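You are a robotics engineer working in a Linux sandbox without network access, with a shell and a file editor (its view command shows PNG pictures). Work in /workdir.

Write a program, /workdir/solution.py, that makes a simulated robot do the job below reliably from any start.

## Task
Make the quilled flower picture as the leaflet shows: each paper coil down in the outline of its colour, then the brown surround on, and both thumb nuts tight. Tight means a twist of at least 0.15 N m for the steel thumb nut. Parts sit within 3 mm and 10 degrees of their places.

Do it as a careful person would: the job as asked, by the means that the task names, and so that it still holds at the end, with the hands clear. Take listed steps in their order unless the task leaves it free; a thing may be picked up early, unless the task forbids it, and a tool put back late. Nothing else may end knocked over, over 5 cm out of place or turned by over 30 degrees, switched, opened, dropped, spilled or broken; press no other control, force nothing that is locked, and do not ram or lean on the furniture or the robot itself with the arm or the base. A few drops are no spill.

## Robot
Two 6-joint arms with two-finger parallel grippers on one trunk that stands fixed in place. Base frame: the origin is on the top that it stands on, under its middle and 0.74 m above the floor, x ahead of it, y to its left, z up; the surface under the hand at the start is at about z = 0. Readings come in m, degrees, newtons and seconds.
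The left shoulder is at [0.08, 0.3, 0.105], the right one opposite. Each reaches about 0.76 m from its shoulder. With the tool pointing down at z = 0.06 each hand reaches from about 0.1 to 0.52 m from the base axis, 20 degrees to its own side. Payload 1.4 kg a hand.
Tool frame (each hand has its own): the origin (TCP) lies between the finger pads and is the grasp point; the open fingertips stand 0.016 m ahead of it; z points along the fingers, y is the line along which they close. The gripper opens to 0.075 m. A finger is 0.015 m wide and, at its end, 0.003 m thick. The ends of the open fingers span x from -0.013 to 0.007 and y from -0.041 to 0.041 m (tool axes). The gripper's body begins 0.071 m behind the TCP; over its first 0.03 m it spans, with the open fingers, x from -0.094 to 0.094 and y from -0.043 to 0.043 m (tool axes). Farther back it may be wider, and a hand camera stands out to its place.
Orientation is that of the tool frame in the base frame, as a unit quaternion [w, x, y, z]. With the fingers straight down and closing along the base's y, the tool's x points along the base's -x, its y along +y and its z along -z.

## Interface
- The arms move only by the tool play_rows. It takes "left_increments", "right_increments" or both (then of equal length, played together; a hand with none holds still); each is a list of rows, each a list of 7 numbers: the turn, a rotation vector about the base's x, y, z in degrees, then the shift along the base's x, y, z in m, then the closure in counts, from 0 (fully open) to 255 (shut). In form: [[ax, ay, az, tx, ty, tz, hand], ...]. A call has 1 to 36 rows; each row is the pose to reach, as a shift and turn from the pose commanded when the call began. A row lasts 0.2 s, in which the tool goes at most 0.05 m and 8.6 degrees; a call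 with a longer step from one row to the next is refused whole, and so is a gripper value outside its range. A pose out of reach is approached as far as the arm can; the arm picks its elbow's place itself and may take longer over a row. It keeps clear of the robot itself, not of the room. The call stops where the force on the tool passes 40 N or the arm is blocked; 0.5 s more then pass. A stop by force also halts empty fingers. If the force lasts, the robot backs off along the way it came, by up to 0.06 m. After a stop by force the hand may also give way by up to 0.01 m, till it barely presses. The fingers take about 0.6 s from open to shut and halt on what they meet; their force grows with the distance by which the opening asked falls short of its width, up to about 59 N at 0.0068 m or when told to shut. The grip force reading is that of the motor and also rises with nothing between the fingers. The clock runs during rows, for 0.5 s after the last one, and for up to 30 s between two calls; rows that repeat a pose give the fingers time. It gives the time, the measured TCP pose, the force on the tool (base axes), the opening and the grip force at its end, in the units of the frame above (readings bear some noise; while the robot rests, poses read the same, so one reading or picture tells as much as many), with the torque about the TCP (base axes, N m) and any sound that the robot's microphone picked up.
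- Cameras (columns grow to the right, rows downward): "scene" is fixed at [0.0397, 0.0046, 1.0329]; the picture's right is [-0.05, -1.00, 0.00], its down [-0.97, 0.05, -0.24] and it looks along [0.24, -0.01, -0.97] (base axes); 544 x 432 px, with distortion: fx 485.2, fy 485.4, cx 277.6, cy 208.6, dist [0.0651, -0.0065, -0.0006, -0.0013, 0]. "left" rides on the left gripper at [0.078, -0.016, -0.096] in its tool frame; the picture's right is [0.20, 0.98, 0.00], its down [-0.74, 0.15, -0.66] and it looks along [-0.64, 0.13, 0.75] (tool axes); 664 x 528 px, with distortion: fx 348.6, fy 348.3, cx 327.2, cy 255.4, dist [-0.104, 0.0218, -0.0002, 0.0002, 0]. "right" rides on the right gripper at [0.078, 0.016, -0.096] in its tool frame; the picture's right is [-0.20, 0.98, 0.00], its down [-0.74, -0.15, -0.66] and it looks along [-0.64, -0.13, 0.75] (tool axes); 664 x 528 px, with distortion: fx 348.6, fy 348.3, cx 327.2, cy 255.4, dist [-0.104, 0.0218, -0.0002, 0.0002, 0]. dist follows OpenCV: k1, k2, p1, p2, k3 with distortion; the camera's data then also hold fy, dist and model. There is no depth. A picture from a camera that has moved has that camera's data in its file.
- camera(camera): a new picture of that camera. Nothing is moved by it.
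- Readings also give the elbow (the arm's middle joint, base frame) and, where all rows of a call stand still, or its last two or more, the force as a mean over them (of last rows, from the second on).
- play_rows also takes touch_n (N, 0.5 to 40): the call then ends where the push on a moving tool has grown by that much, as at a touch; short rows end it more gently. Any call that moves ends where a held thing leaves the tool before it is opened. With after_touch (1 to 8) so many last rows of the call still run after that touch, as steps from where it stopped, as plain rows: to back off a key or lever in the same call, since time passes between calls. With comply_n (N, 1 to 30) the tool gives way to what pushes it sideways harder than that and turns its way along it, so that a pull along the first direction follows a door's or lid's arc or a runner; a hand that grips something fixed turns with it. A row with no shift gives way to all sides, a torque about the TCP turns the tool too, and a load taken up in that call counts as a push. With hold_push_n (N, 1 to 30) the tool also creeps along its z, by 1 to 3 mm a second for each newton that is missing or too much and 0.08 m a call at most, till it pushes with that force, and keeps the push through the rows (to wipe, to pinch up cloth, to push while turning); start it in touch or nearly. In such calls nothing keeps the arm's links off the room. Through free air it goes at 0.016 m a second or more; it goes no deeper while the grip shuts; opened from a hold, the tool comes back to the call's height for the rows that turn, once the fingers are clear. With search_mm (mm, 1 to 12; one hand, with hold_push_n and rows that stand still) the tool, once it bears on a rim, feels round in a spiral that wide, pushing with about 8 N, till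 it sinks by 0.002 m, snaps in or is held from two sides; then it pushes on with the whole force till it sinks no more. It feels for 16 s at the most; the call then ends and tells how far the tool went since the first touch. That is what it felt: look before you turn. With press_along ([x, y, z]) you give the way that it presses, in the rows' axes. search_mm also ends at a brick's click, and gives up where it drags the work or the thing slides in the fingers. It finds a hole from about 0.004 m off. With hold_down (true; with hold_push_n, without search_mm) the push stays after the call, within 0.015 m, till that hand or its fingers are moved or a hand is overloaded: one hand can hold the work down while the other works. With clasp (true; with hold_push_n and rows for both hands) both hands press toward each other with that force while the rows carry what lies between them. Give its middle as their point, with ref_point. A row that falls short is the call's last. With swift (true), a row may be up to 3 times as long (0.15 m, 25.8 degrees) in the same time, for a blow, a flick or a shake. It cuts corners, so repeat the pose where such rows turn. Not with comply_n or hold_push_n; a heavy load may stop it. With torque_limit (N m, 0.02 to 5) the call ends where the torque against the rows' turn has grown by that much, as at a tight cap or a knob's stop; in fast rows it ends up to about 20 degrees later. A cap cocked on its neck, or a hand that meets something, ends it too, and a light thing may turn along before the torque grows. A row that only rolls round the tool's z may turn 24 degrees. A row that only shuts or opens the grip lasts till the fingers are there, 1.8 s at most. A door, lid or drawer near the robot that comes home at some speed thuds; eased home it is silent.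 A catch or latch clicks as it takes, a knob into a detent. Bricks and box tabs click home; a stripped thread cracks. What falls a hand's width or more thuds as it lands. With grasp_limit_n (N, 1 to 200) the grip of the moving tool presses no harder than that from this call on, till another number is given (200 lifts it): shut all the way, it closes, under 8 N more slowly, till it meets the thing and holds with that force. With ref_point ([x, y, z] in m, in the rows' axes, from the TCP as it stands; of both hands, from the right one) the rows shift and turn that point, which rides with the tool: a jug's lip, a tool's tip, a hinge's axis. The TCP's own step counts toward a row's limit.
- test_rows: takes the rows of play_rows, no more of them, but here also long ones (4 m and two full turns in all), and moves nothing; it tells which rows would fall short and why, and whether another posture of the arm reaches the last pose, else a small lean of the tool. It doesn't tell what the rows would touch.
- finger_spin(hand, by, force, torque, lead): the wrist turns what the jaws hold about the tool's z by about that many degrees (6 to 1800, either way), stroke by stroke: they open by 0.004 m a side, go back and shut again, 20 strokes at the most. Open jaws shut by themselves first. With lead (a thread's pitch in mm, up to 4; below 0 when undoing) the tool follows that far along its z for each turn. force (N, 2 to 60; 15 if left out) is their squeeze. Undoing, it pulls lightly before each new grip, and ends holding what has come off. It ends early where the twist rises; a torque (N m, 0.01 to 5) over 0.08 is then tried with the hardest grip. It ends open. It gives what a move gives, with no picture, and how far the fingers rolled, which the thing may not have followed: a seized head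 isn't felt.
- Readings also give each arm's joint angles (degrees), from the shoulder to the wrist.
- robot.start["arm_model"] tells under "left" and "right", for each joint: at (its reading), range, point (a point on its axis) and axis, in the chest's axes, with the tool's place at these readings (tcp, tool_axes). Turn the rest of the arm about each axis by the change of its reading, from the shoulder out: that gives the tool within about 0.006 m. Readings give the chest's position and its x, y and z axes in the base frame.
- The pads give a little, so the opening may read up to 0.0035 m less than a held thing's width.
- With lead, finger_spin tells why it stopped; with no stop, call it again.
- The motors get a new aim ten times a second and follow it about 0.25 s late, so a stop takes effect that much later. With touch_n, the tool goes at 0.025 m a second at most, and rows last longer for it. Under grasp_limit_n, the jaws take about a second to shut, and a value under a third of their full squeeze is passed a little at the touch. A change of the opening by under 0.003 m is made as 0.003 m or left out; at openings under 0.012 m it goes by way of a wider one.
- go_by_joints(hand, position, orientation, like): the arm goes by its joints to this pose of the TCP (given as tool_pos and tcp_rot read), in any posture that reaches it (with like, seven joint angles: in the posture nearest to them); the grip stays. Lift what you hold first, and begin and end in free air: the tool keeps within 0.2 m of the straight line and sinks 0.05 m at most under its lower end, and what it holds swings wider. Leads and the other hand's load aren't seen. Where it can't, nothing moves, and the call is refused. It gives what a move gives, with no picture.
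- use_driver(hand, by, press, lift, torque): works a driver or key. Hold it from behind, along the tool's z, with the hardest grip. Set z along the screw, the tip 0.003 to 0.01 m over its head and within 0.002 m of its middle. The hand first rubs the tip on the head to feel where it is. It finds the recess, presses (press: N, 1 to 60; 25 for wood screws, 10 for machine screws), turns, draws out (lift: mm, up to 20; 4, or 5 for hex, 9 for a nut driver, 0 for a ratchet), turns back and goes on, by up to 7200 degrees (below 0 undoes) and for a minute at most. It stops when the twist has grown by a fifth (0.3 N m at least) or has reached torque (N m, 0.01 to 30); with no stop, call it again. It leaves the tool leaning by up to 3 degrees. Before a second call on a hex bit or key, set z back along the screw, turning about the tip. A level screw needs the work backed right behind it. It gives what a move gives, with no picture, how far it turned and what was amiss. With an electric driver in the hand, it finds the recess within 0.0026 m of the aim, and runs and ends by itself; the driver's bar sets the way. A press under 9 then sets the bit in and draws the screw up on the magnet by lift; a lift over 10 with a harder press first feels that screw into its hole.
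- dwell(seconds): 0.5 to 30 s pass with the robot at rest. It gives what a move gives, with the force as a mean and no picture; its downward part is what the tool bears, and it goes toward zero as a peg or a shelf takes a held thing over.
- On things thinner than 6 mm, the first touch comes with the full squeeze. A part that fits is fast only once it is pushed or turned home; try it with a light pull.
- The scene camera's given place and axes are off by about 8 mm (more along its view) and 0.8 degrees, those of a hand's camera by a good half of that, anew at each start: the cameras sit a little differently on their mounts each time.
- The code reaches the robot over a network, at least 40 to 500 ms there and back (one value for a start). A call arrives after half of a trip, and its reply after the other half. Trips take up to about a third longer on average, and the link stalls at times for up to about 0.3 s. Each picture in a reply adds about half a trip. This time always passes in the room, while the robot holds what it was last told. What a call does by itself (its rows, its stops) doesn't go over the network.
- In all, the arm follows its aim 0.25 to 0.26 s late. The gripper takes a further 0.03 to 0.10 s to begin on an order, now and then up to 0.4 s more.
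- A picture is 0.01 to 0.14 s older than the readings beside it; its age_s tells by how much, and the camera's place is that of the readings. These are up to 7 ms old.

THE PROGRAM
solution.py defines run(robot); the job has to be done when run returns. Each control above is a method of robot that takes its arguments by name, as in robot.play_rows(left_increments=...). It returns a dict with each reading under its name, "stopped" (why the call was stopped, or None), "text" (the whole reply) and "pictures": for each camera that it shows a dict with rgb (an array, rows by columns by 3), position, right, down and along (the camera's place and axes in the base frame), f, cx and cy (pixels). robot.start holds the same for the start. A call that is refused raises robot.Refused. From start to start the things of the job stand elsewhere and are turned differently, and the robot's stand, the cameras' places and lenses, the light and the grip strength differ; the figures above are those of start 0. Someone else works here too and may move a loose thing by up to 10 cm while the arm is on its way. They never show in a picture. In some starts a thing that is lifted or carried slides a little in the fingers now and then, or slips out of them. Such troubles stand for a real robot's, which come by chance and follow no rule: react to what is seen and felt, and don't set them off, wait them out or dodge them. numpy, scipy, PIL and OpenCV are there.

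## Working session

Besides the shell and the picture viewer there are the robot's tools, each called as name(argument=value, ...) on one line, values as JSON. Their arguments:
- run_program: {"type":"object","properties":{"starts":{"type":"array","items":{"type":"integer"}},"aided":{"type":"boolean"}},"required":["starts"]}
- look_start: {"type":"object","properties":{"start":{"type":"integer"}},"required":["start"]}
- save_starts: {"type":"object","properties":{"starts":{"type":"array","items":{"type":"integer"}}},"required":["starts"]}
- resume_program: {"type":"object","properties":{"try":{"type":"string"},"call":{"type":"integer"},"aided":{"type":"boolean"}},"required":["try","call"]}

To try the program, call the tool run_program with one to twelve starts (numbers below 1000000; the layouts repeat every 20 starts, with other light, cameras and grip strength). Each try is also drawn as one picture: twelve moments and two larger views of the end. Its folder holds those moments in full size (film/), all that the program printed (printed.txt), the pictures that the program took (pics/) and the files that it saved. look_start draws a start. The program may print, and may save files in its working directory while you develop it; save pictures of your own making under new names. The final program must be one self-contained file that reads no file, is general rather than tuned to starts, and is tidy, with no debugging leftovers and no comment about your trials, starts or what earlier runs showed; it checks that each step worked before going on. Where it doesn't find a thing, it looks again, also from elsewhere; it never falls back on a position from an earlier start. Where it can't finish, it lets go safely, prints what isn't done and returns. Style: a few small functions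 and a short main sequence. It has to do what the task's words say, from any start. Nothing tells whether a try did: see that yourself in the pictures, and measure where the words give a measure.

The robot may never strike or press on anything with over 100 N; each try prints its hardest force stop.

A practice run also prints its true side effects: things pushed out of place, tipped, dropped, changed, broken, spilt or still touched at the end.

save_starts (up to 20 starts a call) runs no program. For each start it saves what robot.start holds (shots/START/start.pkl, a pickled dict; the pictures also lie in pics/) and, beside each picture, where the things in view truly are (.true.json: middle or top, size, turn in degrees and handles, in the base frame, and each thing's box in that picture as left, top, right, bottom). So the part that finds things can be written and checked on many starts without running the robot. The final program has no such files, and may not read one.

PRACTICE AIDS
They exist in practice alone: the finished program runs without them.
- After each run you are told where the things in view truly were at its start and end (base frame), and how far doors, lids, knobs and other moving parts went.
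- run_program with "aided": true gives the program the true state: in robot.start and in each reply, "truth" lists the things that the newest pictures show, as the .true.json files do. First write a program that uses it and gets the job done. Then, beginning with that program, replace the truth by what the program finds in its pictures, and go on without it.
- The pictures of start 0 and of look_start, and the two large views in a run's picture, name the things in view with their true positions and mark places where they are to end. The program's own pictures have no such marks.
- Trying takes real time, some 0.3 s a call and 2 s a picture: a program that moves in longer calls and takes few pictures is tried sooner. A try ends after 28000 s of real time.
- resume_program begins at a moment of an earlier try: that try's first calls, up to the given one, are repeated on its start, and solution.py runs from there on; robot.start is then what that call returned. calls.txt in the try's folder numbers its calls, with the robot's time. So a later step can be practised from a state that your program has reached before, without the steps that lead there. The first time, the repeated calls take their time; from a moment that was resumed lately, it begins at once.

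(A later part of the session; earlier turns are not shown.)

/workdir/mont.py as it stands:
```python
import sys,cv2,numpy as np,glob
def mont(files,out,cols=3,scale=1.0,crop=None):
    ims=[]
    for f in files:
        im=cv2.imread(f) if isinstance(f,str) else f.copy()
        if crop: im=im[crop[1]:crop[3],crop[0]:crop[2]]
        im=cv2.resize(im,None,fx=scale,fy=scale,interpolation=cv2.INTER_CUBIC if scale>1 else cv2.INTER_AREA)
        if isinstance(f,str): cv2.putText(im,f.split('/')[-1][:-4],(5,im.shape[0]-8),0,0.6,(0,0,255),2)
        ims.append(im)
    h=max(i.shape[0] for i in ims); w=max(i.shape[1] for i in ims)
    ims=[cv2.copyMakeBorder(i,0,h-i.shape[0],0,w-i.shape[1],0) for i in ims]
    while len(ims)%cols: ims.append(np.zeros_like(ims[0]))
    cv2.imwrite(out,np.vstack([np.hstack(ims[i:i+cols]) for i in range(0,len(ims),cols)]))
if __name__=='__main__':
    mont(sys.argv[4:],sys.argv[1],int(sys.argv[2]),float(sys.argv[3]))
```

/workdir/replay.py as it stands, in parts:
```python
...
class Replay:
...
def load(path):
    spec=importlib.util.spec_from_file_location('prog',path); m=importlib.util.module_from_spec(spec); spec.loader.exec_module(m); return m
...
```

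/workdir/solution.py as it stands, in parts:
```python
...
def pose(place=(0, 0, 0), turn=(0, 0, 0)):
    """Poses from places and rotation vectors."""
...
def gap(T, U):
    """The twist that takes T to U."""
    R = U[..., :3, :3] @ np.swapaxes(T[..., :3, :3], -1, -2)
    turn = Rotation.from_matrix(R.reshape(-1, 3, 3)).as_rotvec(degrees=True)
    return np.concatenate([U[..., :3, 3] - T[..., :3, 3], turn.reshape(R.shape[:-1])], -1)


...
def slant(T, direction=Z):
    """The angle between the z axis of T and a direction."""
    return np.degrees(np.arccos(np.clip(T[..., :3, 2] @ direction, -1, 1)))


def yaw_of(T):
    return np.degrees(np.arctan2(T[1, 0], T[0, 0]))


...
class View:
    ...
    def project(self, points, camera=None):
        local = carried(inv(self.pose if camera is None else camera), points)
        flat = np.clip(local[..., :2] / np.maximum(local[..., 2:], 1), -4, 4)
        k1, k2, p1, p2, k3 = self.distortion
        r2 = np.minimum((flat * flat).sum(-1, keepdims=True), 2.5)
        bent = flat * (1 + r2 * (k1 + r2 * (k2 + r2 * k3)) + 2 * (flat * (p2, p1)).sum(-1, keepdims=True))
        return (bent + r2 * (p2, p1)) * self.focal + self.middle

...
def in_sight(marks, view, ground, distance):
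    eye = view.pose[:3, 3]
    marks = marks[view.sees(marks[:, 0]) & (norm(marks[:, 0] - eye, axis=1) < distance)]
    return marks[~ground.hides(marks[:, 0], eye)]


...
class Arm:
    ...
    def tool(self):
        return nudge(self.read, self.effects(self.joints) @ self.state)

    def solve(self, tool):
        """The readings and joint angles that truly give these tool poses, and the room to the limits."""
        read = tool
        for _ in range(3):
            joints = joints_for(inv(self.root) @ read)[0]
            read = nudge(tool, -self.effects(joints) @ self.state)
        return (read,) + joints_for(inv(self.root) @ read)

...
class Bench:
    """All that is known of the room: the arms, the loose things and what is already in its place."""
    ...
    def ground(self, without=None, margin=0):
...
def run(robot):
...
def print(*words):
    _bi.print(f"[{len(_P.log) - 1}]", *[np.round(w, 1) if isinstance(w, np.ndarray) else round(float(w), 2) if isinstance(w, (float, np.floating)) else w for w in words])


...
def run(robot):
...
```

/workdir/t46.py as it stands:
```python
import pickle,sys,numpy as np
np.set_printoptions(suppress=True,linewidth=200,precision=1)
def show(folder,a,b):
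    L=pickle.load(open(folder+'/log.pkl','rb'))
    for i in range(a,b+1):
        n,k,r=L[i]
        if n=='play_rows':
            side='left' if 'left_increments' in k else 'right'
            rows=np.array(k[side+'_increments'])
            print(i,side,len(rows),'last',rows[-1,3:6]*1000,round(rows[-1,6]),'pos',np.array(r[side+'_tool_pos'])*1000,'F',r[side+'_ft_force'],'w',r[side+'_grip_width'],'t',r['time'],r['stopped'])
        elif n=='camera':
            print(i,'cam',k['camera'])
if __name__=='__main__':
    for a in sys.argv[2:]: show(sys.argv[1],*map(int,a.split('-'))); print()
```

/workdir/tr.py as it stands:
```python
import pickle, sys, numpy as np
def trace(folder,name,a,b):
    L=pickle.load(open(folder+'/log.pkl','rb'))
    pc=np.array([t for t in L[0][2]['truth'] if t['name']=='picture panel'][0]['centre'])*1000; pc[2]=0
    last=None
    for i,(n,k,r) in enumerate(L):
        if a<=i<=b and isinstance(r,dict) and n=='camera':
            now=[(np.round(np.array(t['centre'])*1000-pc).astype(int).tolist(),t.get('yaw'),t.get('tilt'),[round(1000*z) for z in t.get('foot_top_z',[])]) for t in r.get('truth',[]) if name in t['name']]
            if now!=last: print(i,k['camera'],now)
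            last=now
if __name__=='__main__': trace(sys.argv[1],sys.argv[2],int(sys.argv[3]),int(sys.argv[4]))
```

View /workdir/v/a.png

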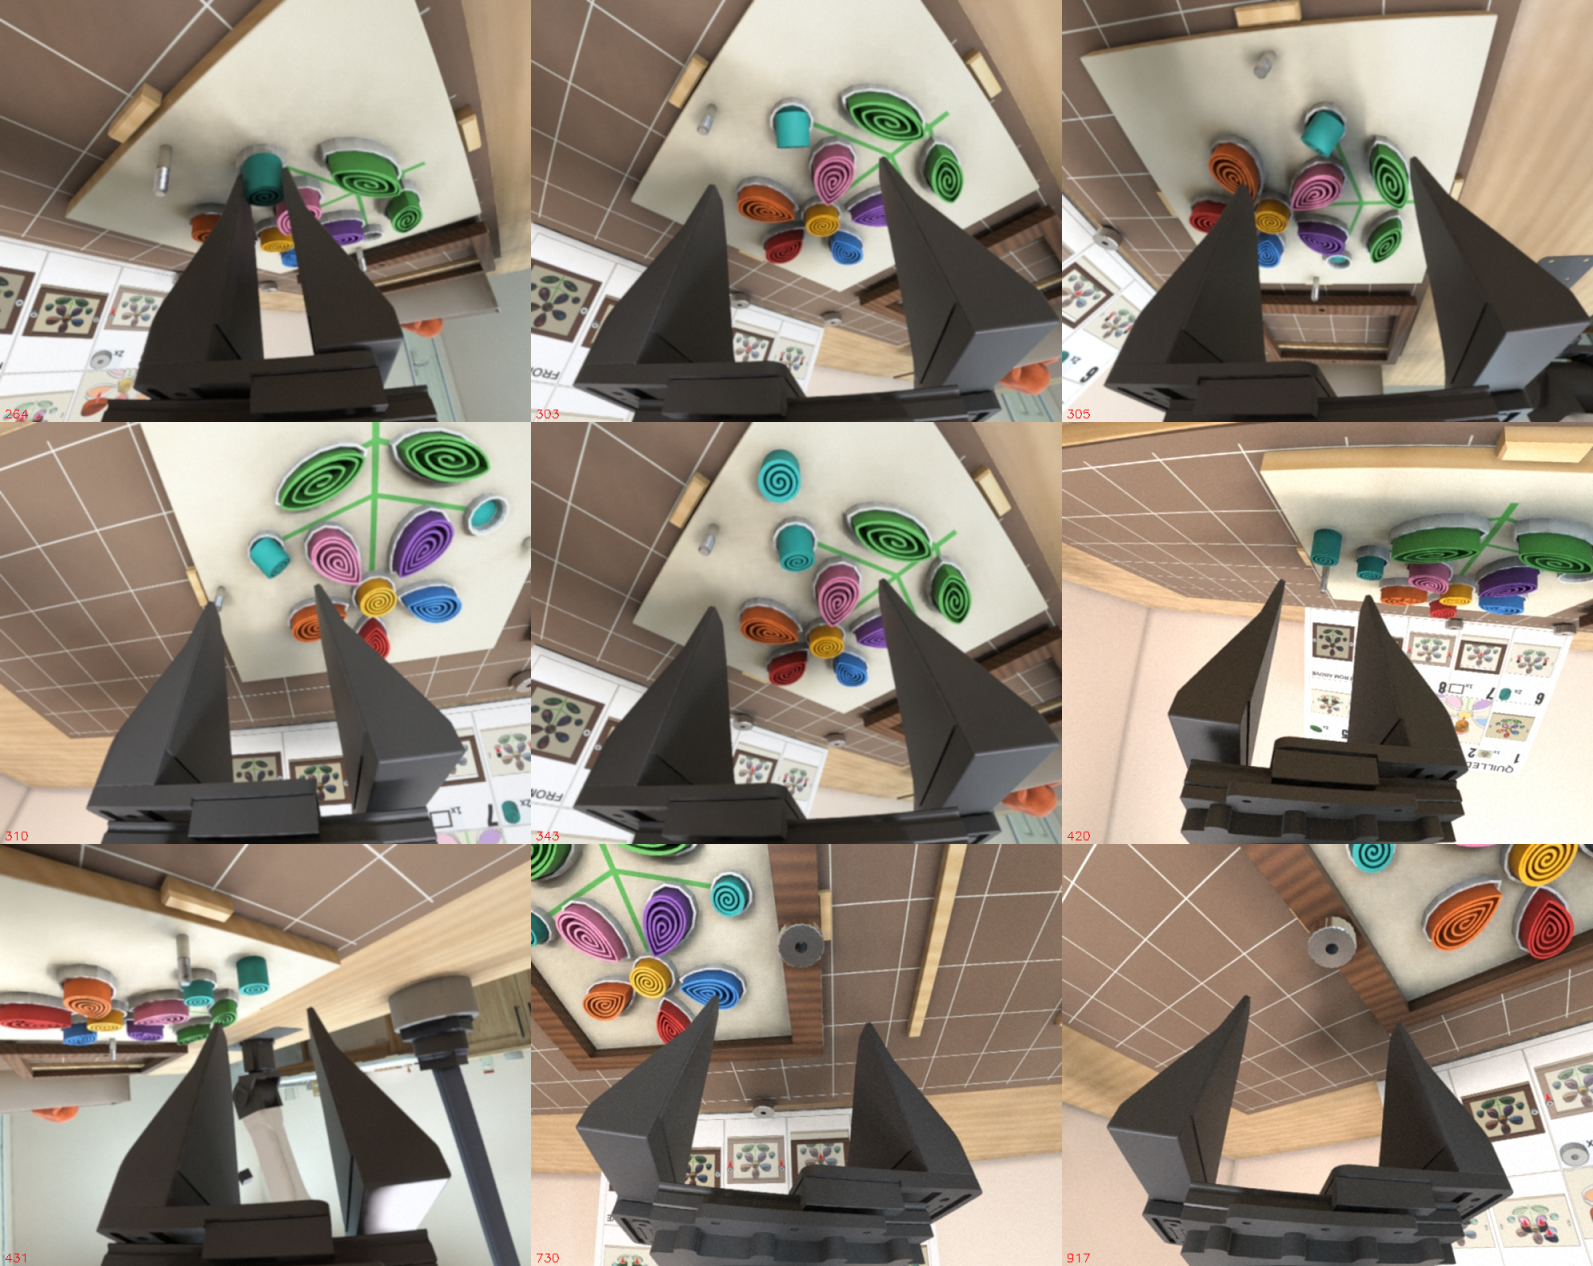

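```bash
cd /workdir; cat > t48.py <<'E'
import sys, io, contextlib
from replay import *
np.set_printoptions(suppress=True,linewidth=200,precision=1)
folder=sys.argv[1]; a,b=int(sys.argv[2]),int(sys.argv[3])
m=load(folder+'/solution.py'); r=Replay(folder,b)
L=r.entries
pc=np.array([t for t in L[0][2]['truth'] if t['name']=='picture panel'][0]['centre'])*1000; pc[2]=0
out=sys.stdout
op=m.plan
def plan(bench,thing,goal):
    mv=op(bench,thing,goal)
    if r.i>=a:
        ts=[t for t in L[r.i][2].get('truth',[]) if 'coil' in t['name'] or 'nut' in t['name']]
        t=min(ts,key=lambda t:np.linalg.norm(np.array(t['centre'])*1000-pc-thing.pose[:3,3])) if ts else None
        print(r.i,thing.colour,thing.pose[:3,3],'z',thing.pose[:3,2].round(2).tolist(),'yaw',round(m.yaw_of(thing.pose)),'|',t and (np.array(t['centre'])*1000-pc,t['yaw'],t['tilt']),'|',mv.arm.side,round(mv.cost),'roll',mv.roll,'head',round(np.degrees(np.arctan2(mv.tool[1,1],mv.tool[0,1]))),'tilt',round(180-m.slant(mv.tool)),mv.arm.solve(mv.tool)[1].round(),file=out)
    return mv
m.plan=plan
try:
    with contextlib.redirect_stdout(io.StringIO()): m.run(r)
except Done: pass
E
grep -v "in hand\|   off\|turned" runs/013_start1/printed.txt | cut -c1-150 | head -40; python t48.py runs/013_start0 400 497 > v/o0.txt & python t48.py runs/013_start1 125 200 > v/o1.txt; wait; cat v/o0.txt v/o1.txt
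```

```text
[27] yellow left final 0 [-147.3 -209.7    8.4] 0 tilt 0
[41] inspect yellow True [ 0.4 -0.4 -1.1] 0.34
[48] orange right relay 0.0 [  75.  -394.1   24.7] 0 tilt 0
[61] orange left final 0 [-79.4 -90.9  36.5] 0 tilt 0
[75] inspect orange True [0.2 0.3 0.2] 0.28
[83] red left relay 0.0 [-143.2 -291.    11. ] 90 tilt 10
[100] red right relay 72 [-81.7 -88.1  38.9] 90 tilt 40
[115] red left final 0 [-84.7 -88.1  36.4] 0 tilt 0
[131] inspect red True [-0.7  0.7  0.5] 1.22
[156] Setback: the blue part looks different each time
[181] Setback: the blue part looks different each time
[206] Setback: the blue part looks different each time
[231] Setback: the blue part looks different each time
[256] Setback: the blue part looks different each time
[281] Setback: the blue part looks different each time
[306] Setback: the blue part looks different each time
[331] Setback: the blue part looks different each time
[337] purple right relay 0.0 [ 175.5 -338.9   24.7] 0 tilt 10
[351] purple left final 0 [-79.7 -91.3  36.4] 0 tilt 0
[363] inspect purple True [ 0.7  0.5 -1.1] 2.24
[368] pink left final 0 [ -55.9 -159.4   24.4] 0 tilt 0
[382] inspect pink True [-0.2 -0.7 -0.4] 0.8
[389] green right final 0 [  20.7 -238.4   24.4] 1 tilt 10
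[406] inspect green True [ 1.6  0.8 -1.2] 1.76
[411] green right final 0 [ 100.9 -185.4   24.6] 1 tilt 20
[427] inspect green True [-0.2 -0.4 -0. ] 1.47
[432] teal right final 0 [ 204.2 -177.5   25. ] 1 tilt 20
[451] inspect teal True [-0.9 -1.3  2.1] 1.01
[459] Setback: the right arm stopped: out of reach
[460] teal right relay 72 [-132.5 -364.6    8.8] 90 tilt 40
[461] Setback: the right arm stopped: out of reach
[462] teal right relay 72 [-132.5 -364.6    8.8] 90 tilt 40
[463] Setback: the right arm stopped: out of reach
[464] teal right relay 72 [-132.5 -364.6    8.8] 90 tilt 40
[465] Setback: the right arm stopped: out of reach
[466] teal right relay 72 [-132.5 -364.6    8.8] 90 tilt 40
[467] Setback: the right arm stopped: out of reach
[468] teal right relay 72 [-132.5 -364.6    8.8] 90 tilt 40
[469] Setback: the right arm stopped: out of reach
[470] teal right relay 72 [-132.5 -364.6    8.8] 90 tilt 40
403 teal [-45.6 -92.7  36.5] z [-0.0, 0.0, 1.0] yaw -2 | (array([-45., -93.,  37.]), -149.0, 180) | left 11 roll 0 head 110 tilt 0 [-50.  27.  86.  63.  88. -69.]
408 teal [-46.  -93.1  36.5] z [0.0, 0.01, -1.0] yaw -180 | (array([-45., -93.,  37.]), -149.0, 180) | left 48 roll 72 head -50 tilt 40 [-44.  27.  91.  64. 128.  99.]
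411 teal [-47.  -94.4  35.7] z [-0.01, -0.0, -1.0] yaw 178 | (array([-45., -93.,  37.]), -149.0, 180) | left 48 roll 72 head 70 tilt 40 [-64.   6. 121.  18.  62. -37.]
414 teal [-45.1 -93.6  36.1] z [-0.0, 0.0, -1.0] yaw 178 | (array([-45., -93.,  37.]), -149.0, 180) | left 48 roll 72 head -50 tilt 40 [-44.  27.  91.  64. 128.  99.]
417 teal [-46.9 -94.2  35.7] z [-0.01, -0.0, -1.0] yaw 174 | (array([-45., -93.,  37.]), -149.0, 180) | left 48 roll 72 head 70 tilt 40 [-65.   6. 121.  18.  62. -37.]
420 teal [-45.  -93.6  36.1] z [-0.0, 0.0, -1.0] yaw 173 | (array([-45., -93.,  37.]), -149.0, 180) | left 48 roll 72 head -50 tilt 40 [-44.  27.  91.  64. 128.  99.]
423 teal [-46.5 -93.9  36. ] z [-0.01, -0.0, -1.0] yaw 176 | (array([-45., -93.,  37.]), -149.0, 180) | left 48 roll 72 head -50 tilt 40 [-44.  27.  91.  64. 128.  98.]
425 teal [-49.2 -98.5  36.7] z [0.72, -0.69, -0.0] yaw 46 | (array([-45., -93.,  37.]), -149.0, 180) | right 53 roll 72 head -134 tilt 40 [  40.   25.   94.   66.   51. -100.]
432 teal [-46.5 -92.2  36.1] z [-0.01, -0.0, -1.0] yaw 176 | (array([-45., -93.,  37.]), -149.0, 180) | right 48 roll 72 head 90 tilt 40 [ 64.  11. 114.  34. 127.  56.]
435 teal [-45.1 -93.6  36.1] z [0.0, -0.0, -1.0] yaw 177 | (array([-45., -93.,  37.]), -149.0, 180) | right 47 roll 72 head 90 tilt 40 [ 64.  11. 114.  34. 127.  56.]
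437 teal [-46.2 -93.4  36.7] z [0.11, 0.99, -0.0] yaw -6 | (array([-45., -93.,  37.]), -149.0, 180) | left 51 roll 72 head -6 tilt 40 [-47.   7. 119.  21. 118.  42.]
441 teal [-46.9 -93.8  36.1] z [-0.01, -0.01, -1.0] yaw -173 | (array([-45., -93.,  37.]), -149.0, 180) | left 48 roll 72 head -50 tilt 40 [-44.  27.  90.  64. 128.  99.]
443 teal [-47.5 -94.9  35.7] z [-0.01, -0.0, -1.0] yaw -174 | (array([-45., -93.,  37.]), -149.0, 180) | left 48 roll 72 head 90 tilt 40 [-67.  13. 111.  34.  52. -61.]
446 teal [-45.  -93.1  36.2] z [-0.0, -0.0, -1.0] yaw 177 | (array([-45., -93.,  37.]), -149.0, 180) | left 47 roll 72 head 90 tilt 40 [-67.  13. 111.  34.  52. -61.]
448 teal [-47.3 -94.1  36.8] z [0.1, -0.99, -0.0] yaw -174 | (array([-45., -93.,  37.]), -149.0, 180) | right 53 roll 72 head -174 tilt 40 [ 43.   8. 119.  26.  60. -47.]
453 teal [-46.4 -91.1  36.3] z [-0.01, 0.01, -1.0] yaw -178 | (array([-45., -93.,  37.]), -149.0, 180) | right 48 roll 72 head 90 tilt 40 [ 64.  11. 113.  34. 127.  56.]
456 teal [-45.2 -93.6  35.9] z [-0.0, 0.0, -1.0] yaw 179 | (array([-45., -93.,  37.]), -149.0, 180) | right 47 roll 72 head 90 tilt 40 [ 63.  11. 114.  34. 127.  56.]
458 teal [-46.9 -92.9  36.8] z [0.1, 0.99, -0.0] yaw 174 | (array([-45., -93.,  37.]), -149.0, 180) | left 51 roll 72 head -6 tilt 40 [-47.   7. 119.  21. 118.  42.]
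462 teal [-47.2 -93.9  36.1] z [-0.01, -0.01, -1.0] yaw 179 | (array([-45., -93.,  37.]), -149.0, 180) | left 48 roll 72 head -50 tilt 40 [-44.  27.  90.  65. 128.  99.]
464 teal [-47.9 -95.3  35.6] z [-0.01, -0.0, -1.0] yaw 177 | (array([-45., -93.,  37.]), -149.0, 180) | left 48 roll 72 head 90 tilt 40 [-67.  13. 111.  34.  52. -61.]
467 teal [-45.5 -94.7  36. ] z [0.01, -0.0, -1.0] yaw -2 | (array([-45., -93.,  37.]), -149.0, 180) | left 47 roll 72 head 90 tilt 40 [-67.  13. 111.  34.  52. -61.]
469 teal [-47.6 -94.1  36.6] z [0.11, -0.99, -0.0] yaw -173 | (array([-45., -93.,  37.]), -149.0, 180) | right 53 roll 72 head -174 tilt 40 [ 43.   8. 119.  27.  60. -47.]
474 teal [-45.6 -91.4  36.5] z [-0.0, 0.01, -1.0] yaw -177 | (array([-45., -93.,  37.]), -149.0, 180) | right 48 roll 72 head 90 tilt 40 [ 64.  11. 113.  34. 127.  56.]
476 teal [-44.6 -93.7  36. ] z [-0.0, 0.0, -1.0] yaw -175 | (array([-45., -93.,  37.]), -149.0, 180) | right 47 roll 72 head 90 tilt 40 [ 63.  11. 114.  34. 127.  56.]
479 teal [-46.7 -93.   36.7] z [0.11, 0.99, -0.0] yaw -6 | (array([-45., -93.,  37.]), -149.0, 180) | left 51 roll 72 head -6 tilt 40 [-46.   7. 119.  21. 118.  42.]
483 teal [-46.8 -94.2  36.1] z [-0.01, -0.01, -1.0] yaw -175 | (array([-45., -93.,  37.]), -149.0, 180) | left 48 roll 72 head -50 tilt 40 [-44.  27.  91.  64. 128.  99.]
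485 teal [-46.9 -94.4  36.1] z [-0.01, -0.0, -1.0] yaw 173 | (array([-45., -93.,  37.]), -149.0, 180) | left 48 roll 72 head -50 tilt 40 [-44.  27.  91.  64. 128.  99.]
487 teal [-48.9 -98.3  36.9] z [-0.71, 0.7, 0.0] yaw -135 | (array([-45., -93.,  37.]), -149.0, 180) | left 48 roll 72 head 45 tilt 40 [-60.   1. 127.   8.  79. -11.]
490 teal [-45.5 -94.4  36.1] z [-0.0, 0.0, -1.0] yaw -179 | (array([-45., -93.,  37.]), -149.0, 180) | left 48 roll 72 head -50 tilt 40 [-44.  27.  90.  64. 128.  99.]
493 teal [-47.2 -94.8  35.8] z [-0.01, -0.0, -1.0] yaw 172 | (array([-45., -93.,  37.]), -149.0, 180) | left 48 roll 72 head 10 tilt 40 [-50.   3. 125.  12. 108.  24.]
495 teal [-46.6 -94.1  36. ] z [-0.0, -0.01, -1.0] yaw -173 | (array([-45., -93.,  37.]), -149.0, 180) | left 48 roll 72 head 10 tilt 40 [-50.   3. 125.  12. 108.  24.]
497 teal [-47.5 -96.1  36. ] z [-0.0, -0.0, -1.0] yaw -1 | (array([-45., -93.,  37.]), -149.0, 180) | left 44 roll 72 head 10 tilt 40 [-50.   3. 125.  12. 108.  24.]
132 blue [ 118.4 -419.4   11.2] z [-0.47, -0.88, 0.0] yaw 152 | (array([ 116., -418.,   11.]), -26.0, 90) | right 64 roll 0.0 head 62 tilt 10 [ 0. 30. 89. 53. 92. 30.]
136 blue [ 116.1 -418.9   11. ] z [-0.45, -0.89, 0.0] yaw -27 | (array([ 116., -418.,   11.]), -26.0, 90) | right 65 roll 0.0 head -15 tilt 0 [ -5.  28.  95.  58.  87. 101.]
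138 blue [ 115.8 -419.3   11. ] z [-0.39, -0.92, 0.0] yaw -23 | (array([ 116., -418.,   11.]), -26.0, 90) | right 52 roll 72 head 157 tilt 40 [-10.  22. 106.  41.  49. -71.]
141 blue [ 115.9 -419.2   11. ] z [-0.43, -0.9, 0.0] yaw -25 | (array([ 116., -418.,   11.]), -26.0, 90) | right 65 roll 0.0 head -13 tilt 0 [ -5.  28.  95.  58.  87. 100.]
144 blue [ 115.9 -419.4   11. ] z [-0.4, -0.92, 0.0] yaw -23 | (array([ 116., -418.,   11.]), -26.0, 90) | right 52 roll 72 head 157 tilt 40 [-10.  22. 106.  40.  49. -71.]
147 blue [ 115.9 -419.1   10.9] z [-0.43, -0.9, 0.0] yaw -25 | (array([ 116., -418.,   11.]), -26.0, 90) | right 65 roll 0.0 head -13 tilt 0 [ -5.  28.  95.  58.  87. 100.]
150 blue [ 115.9 -419.3   11. ] z [-0.4, -0.92, 0.0] yaw -24 | (array([ 116., -418.,   11.]), -26.0, 90) | right 52 roll 72 head 156 tilt 40 [-10.  22. 106.  40.  49. -70.]
153 blue [ 115.8 -419.2   11. ] z [-0.43, -0.9, 0.01] yaw -25 | (array([ 116., -418.,   11.]), -26.0, 90) | right 65 roll 0.0 head -13 tilt 0 [ -5.  28.  95.  58.  87. 100.]
157 blue [ 115.8 -419.2   11.1] z [-0.4, -0.91, 0.0] yaw -24 | (array([ 116., -418.,   11.]), -26.0, 90) | right 52 roll 72 head 156 tilt 40 [-10.  22. 106.  40.  49. -70.]
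160 blue [ 115.9 -419.2   11. ] z [-0.43, -0.9, 0.0] yaw -25 | (array([ 116., -418.,   11.]), -26.0, 90) | right 65 roll 0.0 head -13 tilt 0 [ -5.  28.  95.  58.  87. 100.]
163 blue [ 115.6 -419.3   11. ] z [-0.41, -0.91, 0.0] yaw -24 | (array([ 116., -418.,   11.]), -26.0, 90) | right 52 roll 72 head 156 tilt 40 [-10.  22. 106.  39.  49. -70.]
166 blue [ 115.9 -419.2   11. ] z [-0.43, -0.9, 0.01] yaw -26 | (array([ 116., -418.,   11.]), -26.0, 90) | right 65 roll 0.0 head -14 tilt 0 [ -5.  28.  95.  58.  87. 100.]
169 blue [ 115.7 -419.3   11. ] z [-0.4, -0.91, 0.0] yaw -24 | (array([ 116., -418.,   11.]), -26.0, 90) | right 52 roll 72 head 156 tilt 40 [-10.  22. 106.  40.  49. -70.]
172 blue [ 115.9 -419.2   11. ] z [-0.43, -0.9, 0.0] yaw -26 | (array([ 116., -418.,   11.]), -26.0, 90) | right 65 roll 0.0 head -14 tilt 0 [ -5.  28.  95.  57.  87. 100.]
175 blue [ 115.7 -419.4   11. ] z [-0.4, -0.92, 0.0] yaw -24 | (array([ 116., -418.,   11.]), -26.0, 90) | right 52 roll 72 head 156 tilt 40 [-10.  22. 106.  40.  49. -70.]
178 blue [ 115.9 -419.2   11. ] z [-0.43, -0.9, 0.0] yaw -25 | (array([ 116., -418.,   11.]), -26.0, 90) | right 65 roll 0.0 head -13 tilt 0 [ -5.  28.  95.  57.  87. 100.]
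182 blue [ 115.7 -419.3   11. ] z [-0.39, -0.92, 0.0] yaw -23 | (array([ 116., -418.,   11.]), -26.0, 90) | right 52 roll 72 head 157 tilt 40 [-10.  22. 106.  41.  49. -71.]
185 blue [ 116.  -419.    10.9] z [-0.43, -0.9, 0.0] yaw -26 | (array([ 116., -418.,   11.]), -26.0, 90) | right 65 roll 0.0 head -14 tilt 0 [ -5.  28.  95.  58.  87. 100.]
188 blue [ 115.9 -419.3   11. ] z [-0.4, -0.92, 0.0] yaw -23 | (array([ 116., -418.,   11.]), -26.0, 90) | right 52 roll 72 head 157 tilt 40 [-10.  22. 106.  40.  49. -71.]
191 blue [ 115.9 -419.1   11. ] z [-0.43, -0.9, 0.0] yaw -25 | (array([ 116., -418.,   11.]), -26.0, 90) | right 65 roll 0.0 head -13 tilt 0 [ -5.  28.  95.  57.  87. 100.]
194 blue [ 115.8 -419.2   11. ] z [-0.41, -0.91, 0.0] yaw -24 | (array([ 116., -418.,   11.]), -26.0, 90) | right 52 roll 72 head 156 tilt 40 [-10.  22. 106.  40.  49. -70.]
197 blue [ 115.9 -419.1   11. ] z [-0.43, -0.9, 0.0] yaw -25 | (array([ 116., -418.,   11.]), -26.0, 90) | right 65 roll 0.0 head -13 tilt 0 [ -5.  28.  95.  58.  87. 100.]
200 blue [ 115.8 -419.2   11. ] z [-0.4, -0.92, 0.0] yaw -23 | (array([ 116., -418.,   11.]), -26.0, 90) | right 52 roll 72 head 156 tilt 40 [-10.  22. 106.  40.  49. -71.]
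```

```bash
cd /workdir; python - <<'E'
import pickle
L=pickle.load(open('runs/013_start1/log.pkl','rb'))
for i in (459,461): print(i,[l for l in L[i][2]['text'].split('\n') if 'right' in l and ('joint' in l or 'pos' in l) or ':' not in l[:22] or 'reach' in l])
L=pickle.load(open('runs/013_start0/log.pkl','rb'))
for i in (157,): print(i,[l for l in L[i][2]['text'].split('\n') if 'right' in l and ('joint' in l or 'pos' in l) or ':' not in l[:22] or 'reach' in l])
E
python t46.py runs/013_start0 730-750 919-926; python tr.py runs/013_start0 nut 722 760 | cut -c1-200; grep -v "in hand\|   off\|turned" runs/013_start6/printed.txt | cut -c1-150 | head -8
```

```text
459 ['right_tool_pos: [0.1756, -0.2263, 0.0388]', 'right_joint angles: [54.9, -53.8, 0.0, 156.4, 54.2, 119.5, 51.7]', "right hand out of reach, approached as far as the arm can: row 5 (row 5: the arm would meet the robot's body; short by 0.004 m and 0.0 degrees)", "right joints allow a turn about the tool's z of: [10.0, -10.0]"]
461 ['right_tool_pos: [0.1764, -0.2267, 0.0377]', 'right_joint angles: [54.0, -53.8, 0.0, 156.7, 53.7, 119.2, 50.8]', "right hand out of reach, approached as far as the arm can: row 1 (row 1: the arm would meet the robot's body; short by 0.004 m and 0.0 degrees)", "right joints allow a turn about the tool's z of: [10.0, 0.0]"]
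157 ['right_tool_pos: [0.3205, 0.1139, 0.0826]', 'right_joint angles: [56.5, 53.4, 0.0, 35.3, 88.1, 71.4, -89.1]', 'right hand out of reach, approached as far as the arm can: row 14 (row 14: joint 4 at its end (1 is at the shoulder); short by 0.005 m and 2.0 degrees)', "right joints allow a turn about the tool's z of: [0.0, -20.0]"]
730 cam left
731 left 20 last [-10.9   5.7 -28.2] 145 pos [349.  181.   79.7] F [0.6, 0.0, 0.3] w 0.0329 t 1141.9 None
732 cam left
733 left 4 last [  0.7   1.2 -14.8] 145 pos [345.6 181.5  73.6] F [0.1, 3.0, 25.3] w 0.0329 t 1143.7 None
734 left 3 last [0. 0. 0.] 255 pos [342.3 181.6  73.3] F [-1.2, 4.6, 24.6] w 0.0 t 1146.1 None
735 left 2 last [0. 0. 0.] 128 pos [353.2 173.8  75.3] F [-0.3, 0.7, 22.5] w 0.0378 t 1147.3 None
736 left 5 last [13.7 -8.8 25.2] 128 pos [363.4 173.6  90.1] F [-1.0, 0.7, -1.3] w 0.0381 t 1149.0 None
737 left 19 last [-7.5  4.6 15.8] 0 pos [356.9 178.  105.2] F [1.1, -0.6, 0.9] w 0.075 t 1153.5 None
738 cam left
739 left 19 last [-10.9   4.3 -26.7] 145 pos [344.5 182.6  77.7] F [1.0, -1.4, 1.2] w 0.0329 t 1158.3 None
740 cam left
741 left 4 last [ -0.1   1.9 -14.6] 145 pos [341.5 182.9  73.2] F [1.4, 3.4, 26.9] w 0.0329 t 1160.0 None
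742 left 3 last [0. 0. 0.] 255 pos [338.9 183.   73. ] F [-0.4, 5.2, 23.8] w 0.0 t 1162.3 None
743 left 2 last [0. 0. 0.] 128 pos [350.2 175.9  74.9] F [2.6, 2.0, 25.0] w 0.0378 t 1163.7 None
744 left 5 last [12.  -7.2 25.3] 128 pos [357.2 177.   88.8] F [-1.5, 0.3, -1.3] w 0.0381 t 1165.4 None
745 left 19 last [-4.6  2.3 15.9] 0 pos [352.6 179.2 105.1] F [-0.5, 0.0, -0.3] w 0.075 t 1169.8 None
746 cam left
747 left 19 last [-11.    3.5 -26.9] 145 pos [339.7 183.4  78.3] F [-0.2, 0.2, 1.1] w 0.0329 t 1174.6 None
748 cam left
749 left 4 last [  0.    1.7 -14.6] 145 pos [340.9 184.7  63.6] F [0.0, -0.1, 1.2] w 0.0329 t 1176.4 None
750 left 3 last [0. 0. 0.] 255 pos [339.1 185.7  62.8] F [-1.7, -0.7, 0.5] w 0.0236 t 1178.2 None

919 cam left
920 left 9 last [ -8.6  -3.  -29.5] 145 pos [344.9 -43.1  80.8] F [3.8, -5.9, 3.1] w 0.0329 t 1465.2 None
921 cam left
922 left 4 last [  0.6  -0.6 -14.6] 145 pos [341.3 -43.   77.4] F [3.1, 0.0, 17.9] w 0.0329 t 1467.0 None
923 left 3 last [0. 0. 0.] 255 pos [336.5 -40.7  79.4] F [-0.5, 1.4, 1.5] w 0.0 t 1469.2 stopped in row 1 (left hand): the held thing left the tool; the commanded pose is now the measured one
924 left 2 last [0. 0. 0.] 128 pos [340.2 -45.7  80.3] F [-0.5, 0.2, 3.0] w 0.0378 t 1470.4 None
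925 left 3 last [ 3.1 -4.2 14.4] 128 pos [340.8 -46.3  92. ] F [-2.6, 3.0, -0.8] w 0.0381 t 1471.7 None
926 left 17 last [-6.6 12.8 19.9] 0 pos [334.4 -32.  110.4] F [-0.8, 0.6, -1.0] w 0.075 t 1475.7 None

723 left [([202, 45, 23], 1.0, 0, [16, 30]), ([2, 103, 57], -127.0, 1, [50, 64])]
725 left [([202, 45, 23], 1.0, 0, [16, 30]), ([2, 104, 53], -127.0, 1, [46, 60])]
730 left [([202, 45, 23], 1.0, 0, [16, 30]), ([2, 104, 53], -127.0, 0, [46, 60])]
738 left [([202, 45, 23], 1.0, 0, [16, 30]), ([1, 104, 53], -126.0, 0, [46, 60])]
746 left [([202, 45, 23], 1.0, 0, [16, 30]), ([1, 104, 53], -125.0, 0, [46, 60])]
755 left [([202, 45, 23], 1.0, 0, [16, 30]), ([2, 104, 53], 74.0, 0, [46, 60])]
[25] yellow right final 0 [   3.5 -150.4   24.5] 0 tilt 0
[40] inspect yellow True [-0.5  0.1 -0.1] 0.36
[48] Setback: the orange part is not where it was
[57] Setback: the orange part is not where it was
[66] Setback: the orange part is not where it was
[75] Setback: the orange part is not where it was
[84] Setback: the orange part is not where it was
[95] Setback: the orange part is not where it was
```

```bash
cd /workdir; cat > t49.py <<'E'
import sys, io, contextlib
from replay import *
from mont import mont
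np.set_printoptions(suppress=True,linewidth=200,precision=1)
folder=sys.argv[1]; ids=[int(x) for x in sys.argv[2].split(',')]
m=load(folder+'/solution.py'); r=Replay(folder,max(ids))
out=sys.stdout; ims=[]; saved={}
ol=m.Bench.look
def look(bench,arm):
    before=arm.tool.copy()
    view=ol(bench,arm)
    if r.i in ids:
        S=2
        im=cv2.resize(view.rgb[...,::-1].astype(np.uint8),None,fx=S,fy=S,interpolation=cv2.INTER_CUBIC)
        marks=m.in_sight(bench.landmarks,view,bench.ground(),450)
        for p in view.project(marks[:,0]): cv2.circle(im,tuple(np.round((p+.5)*S-.5).astype(int)),1,(0,255,0),-1)
        for th in bench.things+list(bench.placed.values()):
            if th.colour!='brown':
                for p in view.project(th.corners): cv2.circle(im,tuple(np.round((p+.5)*S-.5).clip(-999,9999).astype(int)),1,(0,0,255),-1)
        cv2.putText(im,str(r.i),(5,20),0,.7,(0,0,255),2); ims.append(im[:800])
        print(r.i,'tool',arm.tool[:3,3],'step',m.gap(before,arm.tool),'panel',m.gap(np.eye(4),bench.panel),len(marks),file=out)
    return view
m.Bench.look=look
try:
    with contextlib.redirect_stdout(io.StringIO()): m.run(r)
except Done: pass
mont(ims,'v/a.png',2 if len(ims)>1 else 1,float(sys.argv[3]) if len(sys.argv)>3 else .7)
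E
python t49.py runs/013_start0 730,732,748,921
```

```text
730 tool [ 23.7  97.1 108.5] step [ 0.2 -0.3  0.3  0.1 -0.1 -0.1] panel [ 0.3  0.7  0.   0.   0.  -0.4] 584
732 tool [11.8 99.4 80.4] step [-0.3 -0.4  0.6 -0.1  0.   0. ] panel [ 0.3  0.7  0.   0.   0.  -0.4] 334
748 tool [  3.1 102.   79.3] step [ 0.1 -0.   0.5 -0.1  0.   0. ] panel [ 0.4  0.6  0.   0.   0.  -0.4] 317
921 tool [  11.2 -115.3   78.2] step [-0.3  0.3 -0.1  0.1 -0.  -0. ] panel [ 0.2 -0.3  0.   0.   0.   0.6] 514
```

View /workdir/v/a.png

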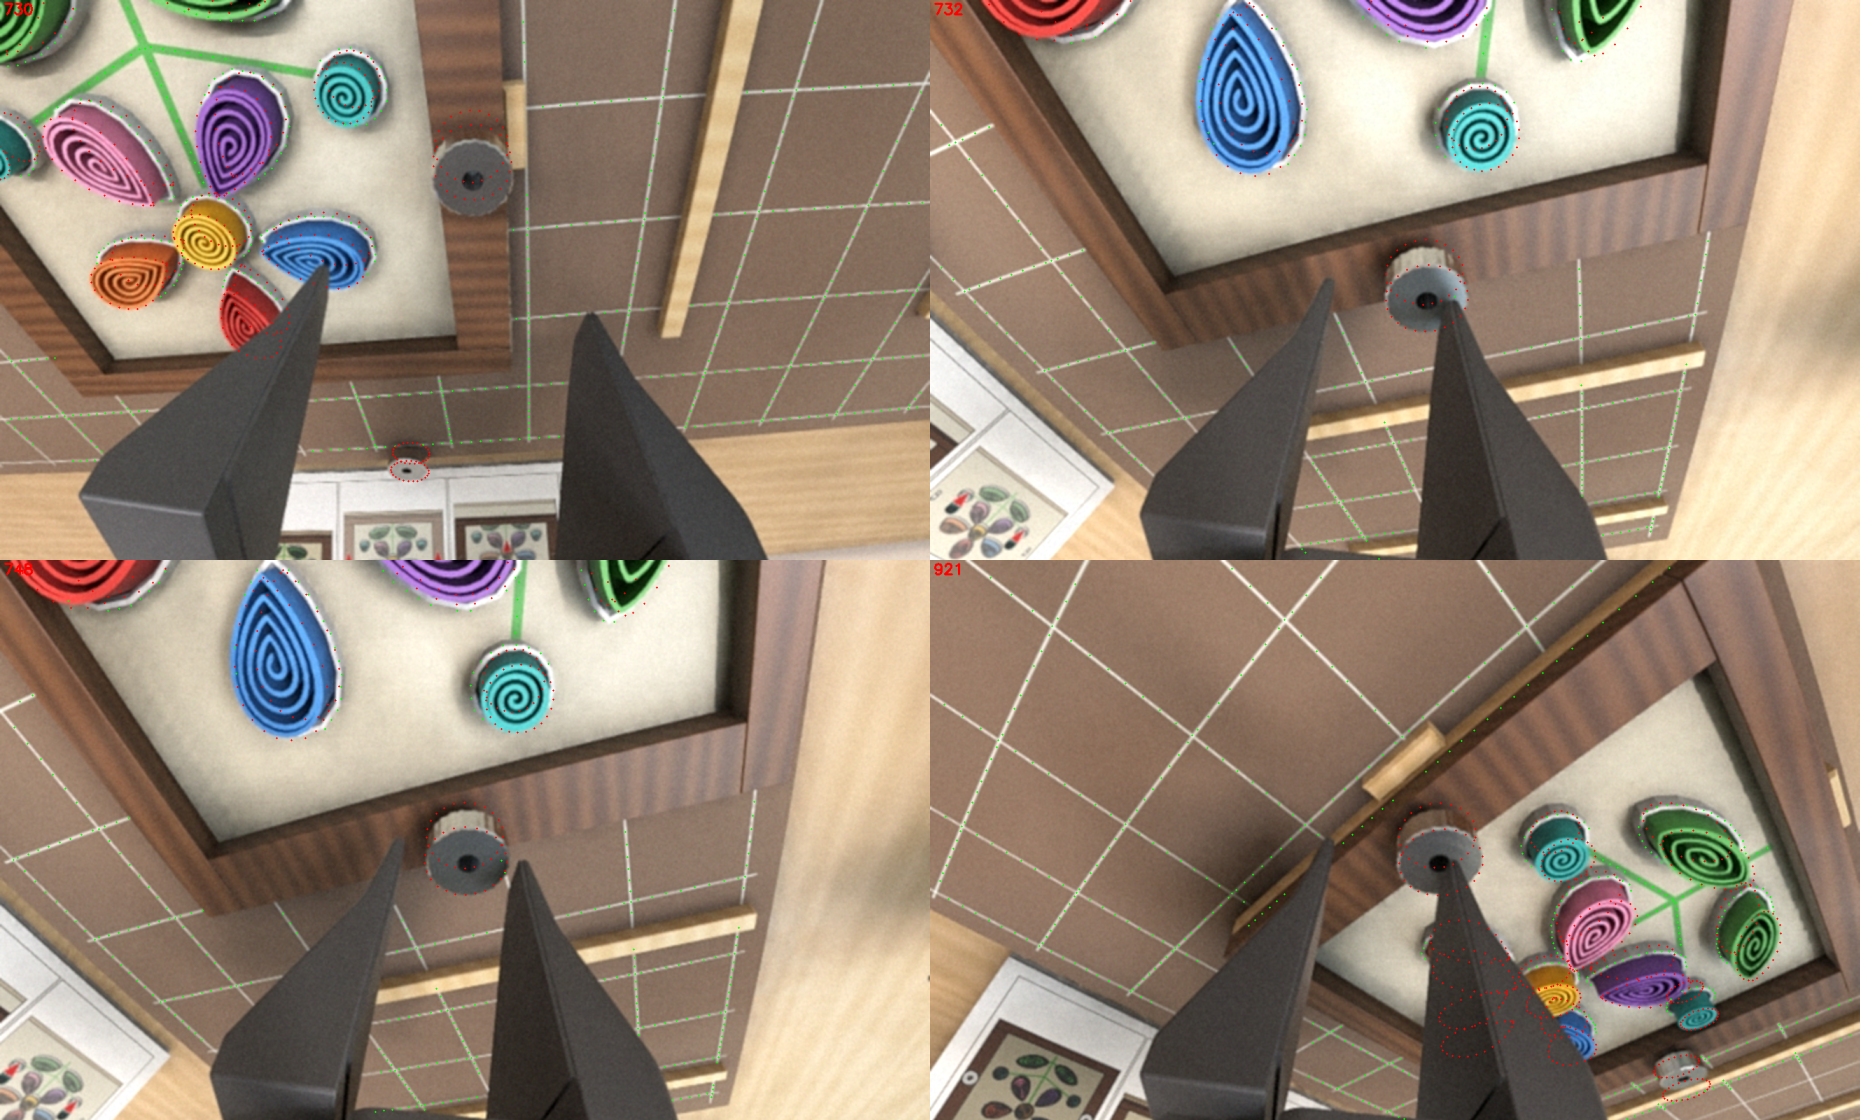

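```bash
cd /workdir; cat t33.py; python t33.py runs/013_start0 left 729 760 | cut -c1-200;  python t33.py runs/013_start0 left 917 936 | cut -c1-200
```

```text
import pickle, sys, numpy as np, quill as q
from scipy.spatial.transform import Rotation as R
np.set_printoptions(suppress=True,linewidth=220,precision=2)
def series(folder,side):
    L=pickle.load(open(folder+'/log.pkl','rb')); root=q.pose((60,300*(1 if side=='left' else -1),105)); out=[]
    def read(r):
        w,x,y,z=r[side+'_tcp_rot']; return q.pose(1000*np.array(r[side+'_tool_pos']),R.from_quat([x,y,z,w]).as_rotvec(degrees=True))
    def J(r):
        j=np.delete(r[side+'_joint angles'],2)
        return j*(-1,1,1,1,-1,-1)+(0,0,0,0,180,0) if side=='left' else j
    cmd=read(L[0][2])
    for i,(n,k,r) in enumerate(L):
        if n=='play_rows' and side+'_increments' in k and isinstance(r,dict):
            rows=np.array(k[side+'_increments']); C=q.nudge(cmd,np.c_[rows[:,3:6]*1000,rows[:,:3]])
            path=q.joints_for(np.linalg.inv(root)@np.r_[cmd[None],C])[0]; cmd=C[-1]
            rd=read(r); out.append((i,path,q.joints_for(np.linalg.inv(root)@rd)[0],q.gap(cmd,rd),np.array(r[side+'_ft_force']),J(r)))
            if r['stopped']: cmd=rd
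    return out
if __name__=='__main__':
    S=series(sys.argv[1],sys.argv[2]); last=None
    for i,path,rd,g,f,j in S:
        if int(sys.argv[3])<=i<=int(sys.argv[4]):
            print(i,'dcmd',path[-1]-path[0],'dread',rd-last if last is not None else None,'err',rd-path[-1],g[:3].round(1))
        last=rd
729 dcmd [  0.7    5.37 -10.09  11.29   1.47  -1.89] dread [  0.79   5.24 -10.35  11.45   1.25  -1.68] err [ 0.01  0.07 -0.27  0.19 -0.22  0.11] [0.6 0.6 0.8]
731 dcmd [  6.64  -7.71  15.99  -5.8   -1.36 -73.5 ] dread [  6.55  -7.58  15.86  -5.55  -1.14 -73.31] err [-0.08  0.2  -0.4   0.44 -0.    0.29] [-0.3 -0.3  0.7]
733 dcmd [ 0.44  0.7   2.67 -3.43  0.38  0.36] dread [ 0.59 -0.32  1.94 -1.44  1.25  0.19] err [ 0.07 -0.82 -1.13  2.43  0.87  0.13] [-4.4 -1.   9.4]
734 dcmd [0. 0. 0. 0. 0. 0.] dread [ 0.08 -0.26  0.42  0.22  0.43  0.37] err [ 0.15 -1.08 -0.71  2.65  1.3   0.5 ] [-7.7 -0.9  9.1]
735 dcmd [0. 0. 0. 0. 0. 0.] dread [ 0.03  0.02 -0.11 -2.79  1.59 -0.47] err [ 0.18 -1.07 -0.82 -0.14  2.89  0.03] [ 3.2 -8.7 11.1]
736 dcmd [-0.14  0.71 -6.39  3.89  1.29 -0.43] dread [-0.26  1.8  -5.72  4.22 -1.39 -0.09] err [ 0.07  0.02 -0.15  0.19  0.22  0.36] [-0.4 -0.1  0.7]
737 dcmd [ -6.83   6.54 -12.02   6.2   -0.4   73.72] dread [ -6.93   6.5  -11.87   5.84  -0.69  73.21] err [-0.03 -0.01  0.   -0.17 -0.08 -0.15] [ 0.7 -0.3 -0. ]
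739 dcmd [  7.1   -8.5   16.59  -6.71  -0.26 -72.81] dread [  7.04  -8.3   16.56  -6.36  -0.25 -72.54] err [-0.09  0.18 -0.03  0.18 -0.06  0.12] [-0.9 -0.  -0.8]
741 dcmd [ 0.38  0.39  2.96 -3.48  0.08  0.06] dread [ 0.58 -0.87  2.22 -1.79  1.22  0.04] err [ 0.1  -1.08 -0.77  1.87  1.08  0.1 ] [-3.8 -1.7  9.2]
742 dcmd [0. 0. 0. 0. 0. 0.] dread [-0.02  0.07 -0.02  0.59  0.18  0.13] err [ 0.09 -1.01 -0.79  2.46  1.26  0.23] [-6.4 -1.6  9. ]
743 dcmd [0. 0. 0. 0. 0. 0.] dread [-0.1  -0.04 -0.09 -2.9   1.12 -0.34] err [-0.01 -1.05 -0.88 -0.44  2.38 -0.11] [ 4.9 -8.7 10.9]
744 dcmd [-0.08  0.16 -5.81  3.78  1.11 -0.24] dread [-0.02  1.18 -4.75  4.   -1.05 -0.07] err [ 0.05 -0.03  0.18 -0.22  0.23  0.06] [-0.1 -0.4 -0.5]
745 dcmd [ -7.53   7.34 -12.93   6.46  -1.12  72.95] dread [ -7.65   7.35 -13.08   6.63  -1.38  72.72] err [-0.08 -0.02  0.03 -0.06 -0.03 -0.17] [-0.1 -0.5 -0. ]
747 dcmd [  7.16  -8.33  16.34  -6.54  -0.   -72.61] dread [  7.2   -8.58  16.6   -6.36   0.07 -72.34] err [-0.04 -0.27  0.29  0.12  0.04  0.1 ] [-2.   0.2  0.1]
749 dcmd [ 0.33  0.34  3.01 -3.57  0.04 -0.1 ] dread [ 0.35  0.74  2.59 -3.43  0.09  0.09] err [-0.03  0.13 -0.13  0.26  0.09  0.29] [-0.8 -0.1 -0. ]
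750 dcmd [0. 0. 0. 0. 0. 0.] dread [ 0.1  -0.12  0.32  0.12  0.01 -0.07] err [0.07 0.01 0.19 0.38 0.1  0.23] [-2.6  0.9 -0.8]
751 dcmd [-15.85   1.1   -1.55  -0.01   1.09 144.04] dread [-16.06   1.22  -1.55  -0.35   1.68 142.86] err [-0.14  0.12  0.18  0.05  0.69 -0.95] [-3.1 -1.6 -1.9]
752 dcmd [0. 0. 0. 0. 0. 0.] dread [-0.01 -0.26  0.26 -0.4  -0.46  0.58] err [-0.15 -0.13  0.44 -0.35  0.23 -0.37] [-1.6 -0.8 -1.4]
753 dcmd [  8.21   5.85  -7.26   1.45  -0.55 -71.37] dread [  8.42   6.12  -7.84   1.93  -0.76 -70.59] err [ 0.06  0.14 -0.14  0.13  0.02  0.41] [ 0.3  0.5 -0.1]
754 dcmd [  7.62  -7.6    9.16  -1.27  -0.01 -72.54] dread [  7.38  -7.64   9.27  -1.33  -0.07 -72.81] err [-0.18  0.1  -0.03  0.07 -0.04  0.14] [-0.6 -0.6 -0.4]
756 dcmd [ 0.17 -0.05  0.19 -0.21  0.02 -0.06] dread [ 0.23 -0.05  0.01  0.04  0.   -0.18] err [-0.12  0.1  -0.2   0.32 -0.06  0.02] [-0.5 -0.3  0.3]
757 dcmd [0. 0. 0. 0. 0. 0.] dread [ 0.1   0.05 -0.05  0.39  0.1   0.35] err [-0.02  0.15 -0.25  0.71  0.04  0.36] [-2.   0.4  0.3]
758 dcmd [-16.23   1.68  -1.97   0.23   0.38 143.66] dread [-16.68   1.51  -1.66  -0.29   0.2  142.7 ] err [-0.46 -0.01  0.06  0.19 -0.14 -0.6 ] [-2.2 -1.2 -0.1]
759 dcmd [0. 0. 0. 0. 0. 0.] dread [ 0.02 -0.01  0.06 -0.05  0.01  0.18] err [-0.44 -0.02  0.12  0.14 -0.14 -0.42] [-2.1 -1.1 -0.3]
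760 dcmd [  8.41   5.77  -6.99   0.9   -0.28 -71.28] dread [  8.68   5.68  -6.88   0.61  -0.23 -70.85] err [-0.17 -0.11  0.23 -0.15 -0.1   0.02] [-0.7 -0.4 -0.4]
918 dcmd [  4.49   5.03  -8.2   10.43  -0.36 -40.87] dread [  4.39   5.03  -8.77  10.54  -0.52 -40.84] err [-0.15  0.41 -0.87  0.55 -0.16 -0.15] [-0.  -1.1  0.7]
920 dcmd [  0.59  -0.85   8.37  -0.92   0.4  -34.4 ] dread [  0.72  -1.35   9.59  -1.66   0.71 -34.24] err [-0.01 -0.09  0.35 -0.2   0.15  0.  ] [-0.8  0.  -0.8]
922 dcmd [ 0.28 -0.09  3.56 -3.67  0.73  0.21] dread [ 0.42 -1.14  2.92 -2.1   1.97  0.25] err [ 0.13 -1.14 -0.29  1.37  1.4   0.04] [-5.   0.7 10.4]
923 dcmd [0. 0. 0. 0. 0. 0.] dread [ 0.07  0.06 -0.46  1.59  0.82  0.28] err [ 0.2  -1.08 -0.75  2.96  2.22  0.33] [-9.8  3.  12.4]
924 dcmd [0. 0. 0. 0. 0. 0.] dread [-0.   -0.38  0.52 -1.93  0.28 -0.03] err [-0.   -0.38  0.52 -1.93  0.28 -0.03] [ 3.7 -5.   0.9]
925 dcmd [-0.02  0.19 -3.54  2.09  0.19 -0.05] dread [-0.1   0.71 -3.87  3.42 -0.27 -0.09] err [-0.08  0.13  0.18 -0.6  -0.18 -0.07] [ 1.2 -1.4 -1.8]
926 dcmd [-5.54 -4.87  2.63 -7.86 -2.31 74.23] dread [-5.32 -5.27  3.65 -8.51 -2.15 74.32] err [ 0.14 -0.27  1.2  -1.26 -0.02  0.03] [ 1.4  0.1 -3.3]
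928 dcmd [  4.95   2.71  -3.66   6.25   1.17 -39.81] dread [  4.77   2.56  -3.65   6.29   0.8  -39.8 ] err [-0.04 -0.41  1.22 -1.23 -0.4   0.04] [ 1.1  0.1 -2.5]
930 dcmd [  0.89  -1.94   9.91  -2.83   0.33 -34.42] dread [  0.6   -1.21   8.38  -1.64   0.02 -34.29] err [-0.33  0.32 -0.31 -0.04 -0.7   0.16] [ 0.5 -1.  -1.3]
932 dcmd [ 0.01  0.25  3.17 -3.41  0.11  0.02] dread [ 0.08  0.2   3.41 -3.61 -0.   -0.17] err [-0.26  0.26 -0.06 -0.24 -0.82 -0.03] [ 1.  -0.4 -2.1]
933 dcmd [0. 0. 0. 0. 0. 0.] dread [ 0.06  0.16 -0.06 -0.1   0.26 -0.06] err [-0.21  0.42 -0.12 -0.33 -0.57 -0.09] [ 1.2 -1.1 -2.8]
934 dcmd [-11.78   1.66  -2.92   0.96  -0.7  148.18] dread [-11.22   1.49  -2.46   0.47   0.88 148.36] err [ 0.35  0.25  0.33 -0.82  1.01  0.09] [ 0.7 -1.5 -4.1]
935 dcmd [0. 0. 0. 0. 0. 0.] dread [-0.09  0.14 -0.44  0.38 -0.35  0.08] err [ 0.26  0.4  -0.1  -0.45  0.66  0.17] [ 1.2 -1.6 -2.9]
936 dcmd [  6.2    8.96 -15.28   6.78   0.41 -73.58] dread [  6.03   8.18 -14.05   5.95  -0.25 -73.34] err [ 0.1  -0.38  1.12 -1.28  0.    0.4 ] [ 1.6 -0.3 -2.3]
```

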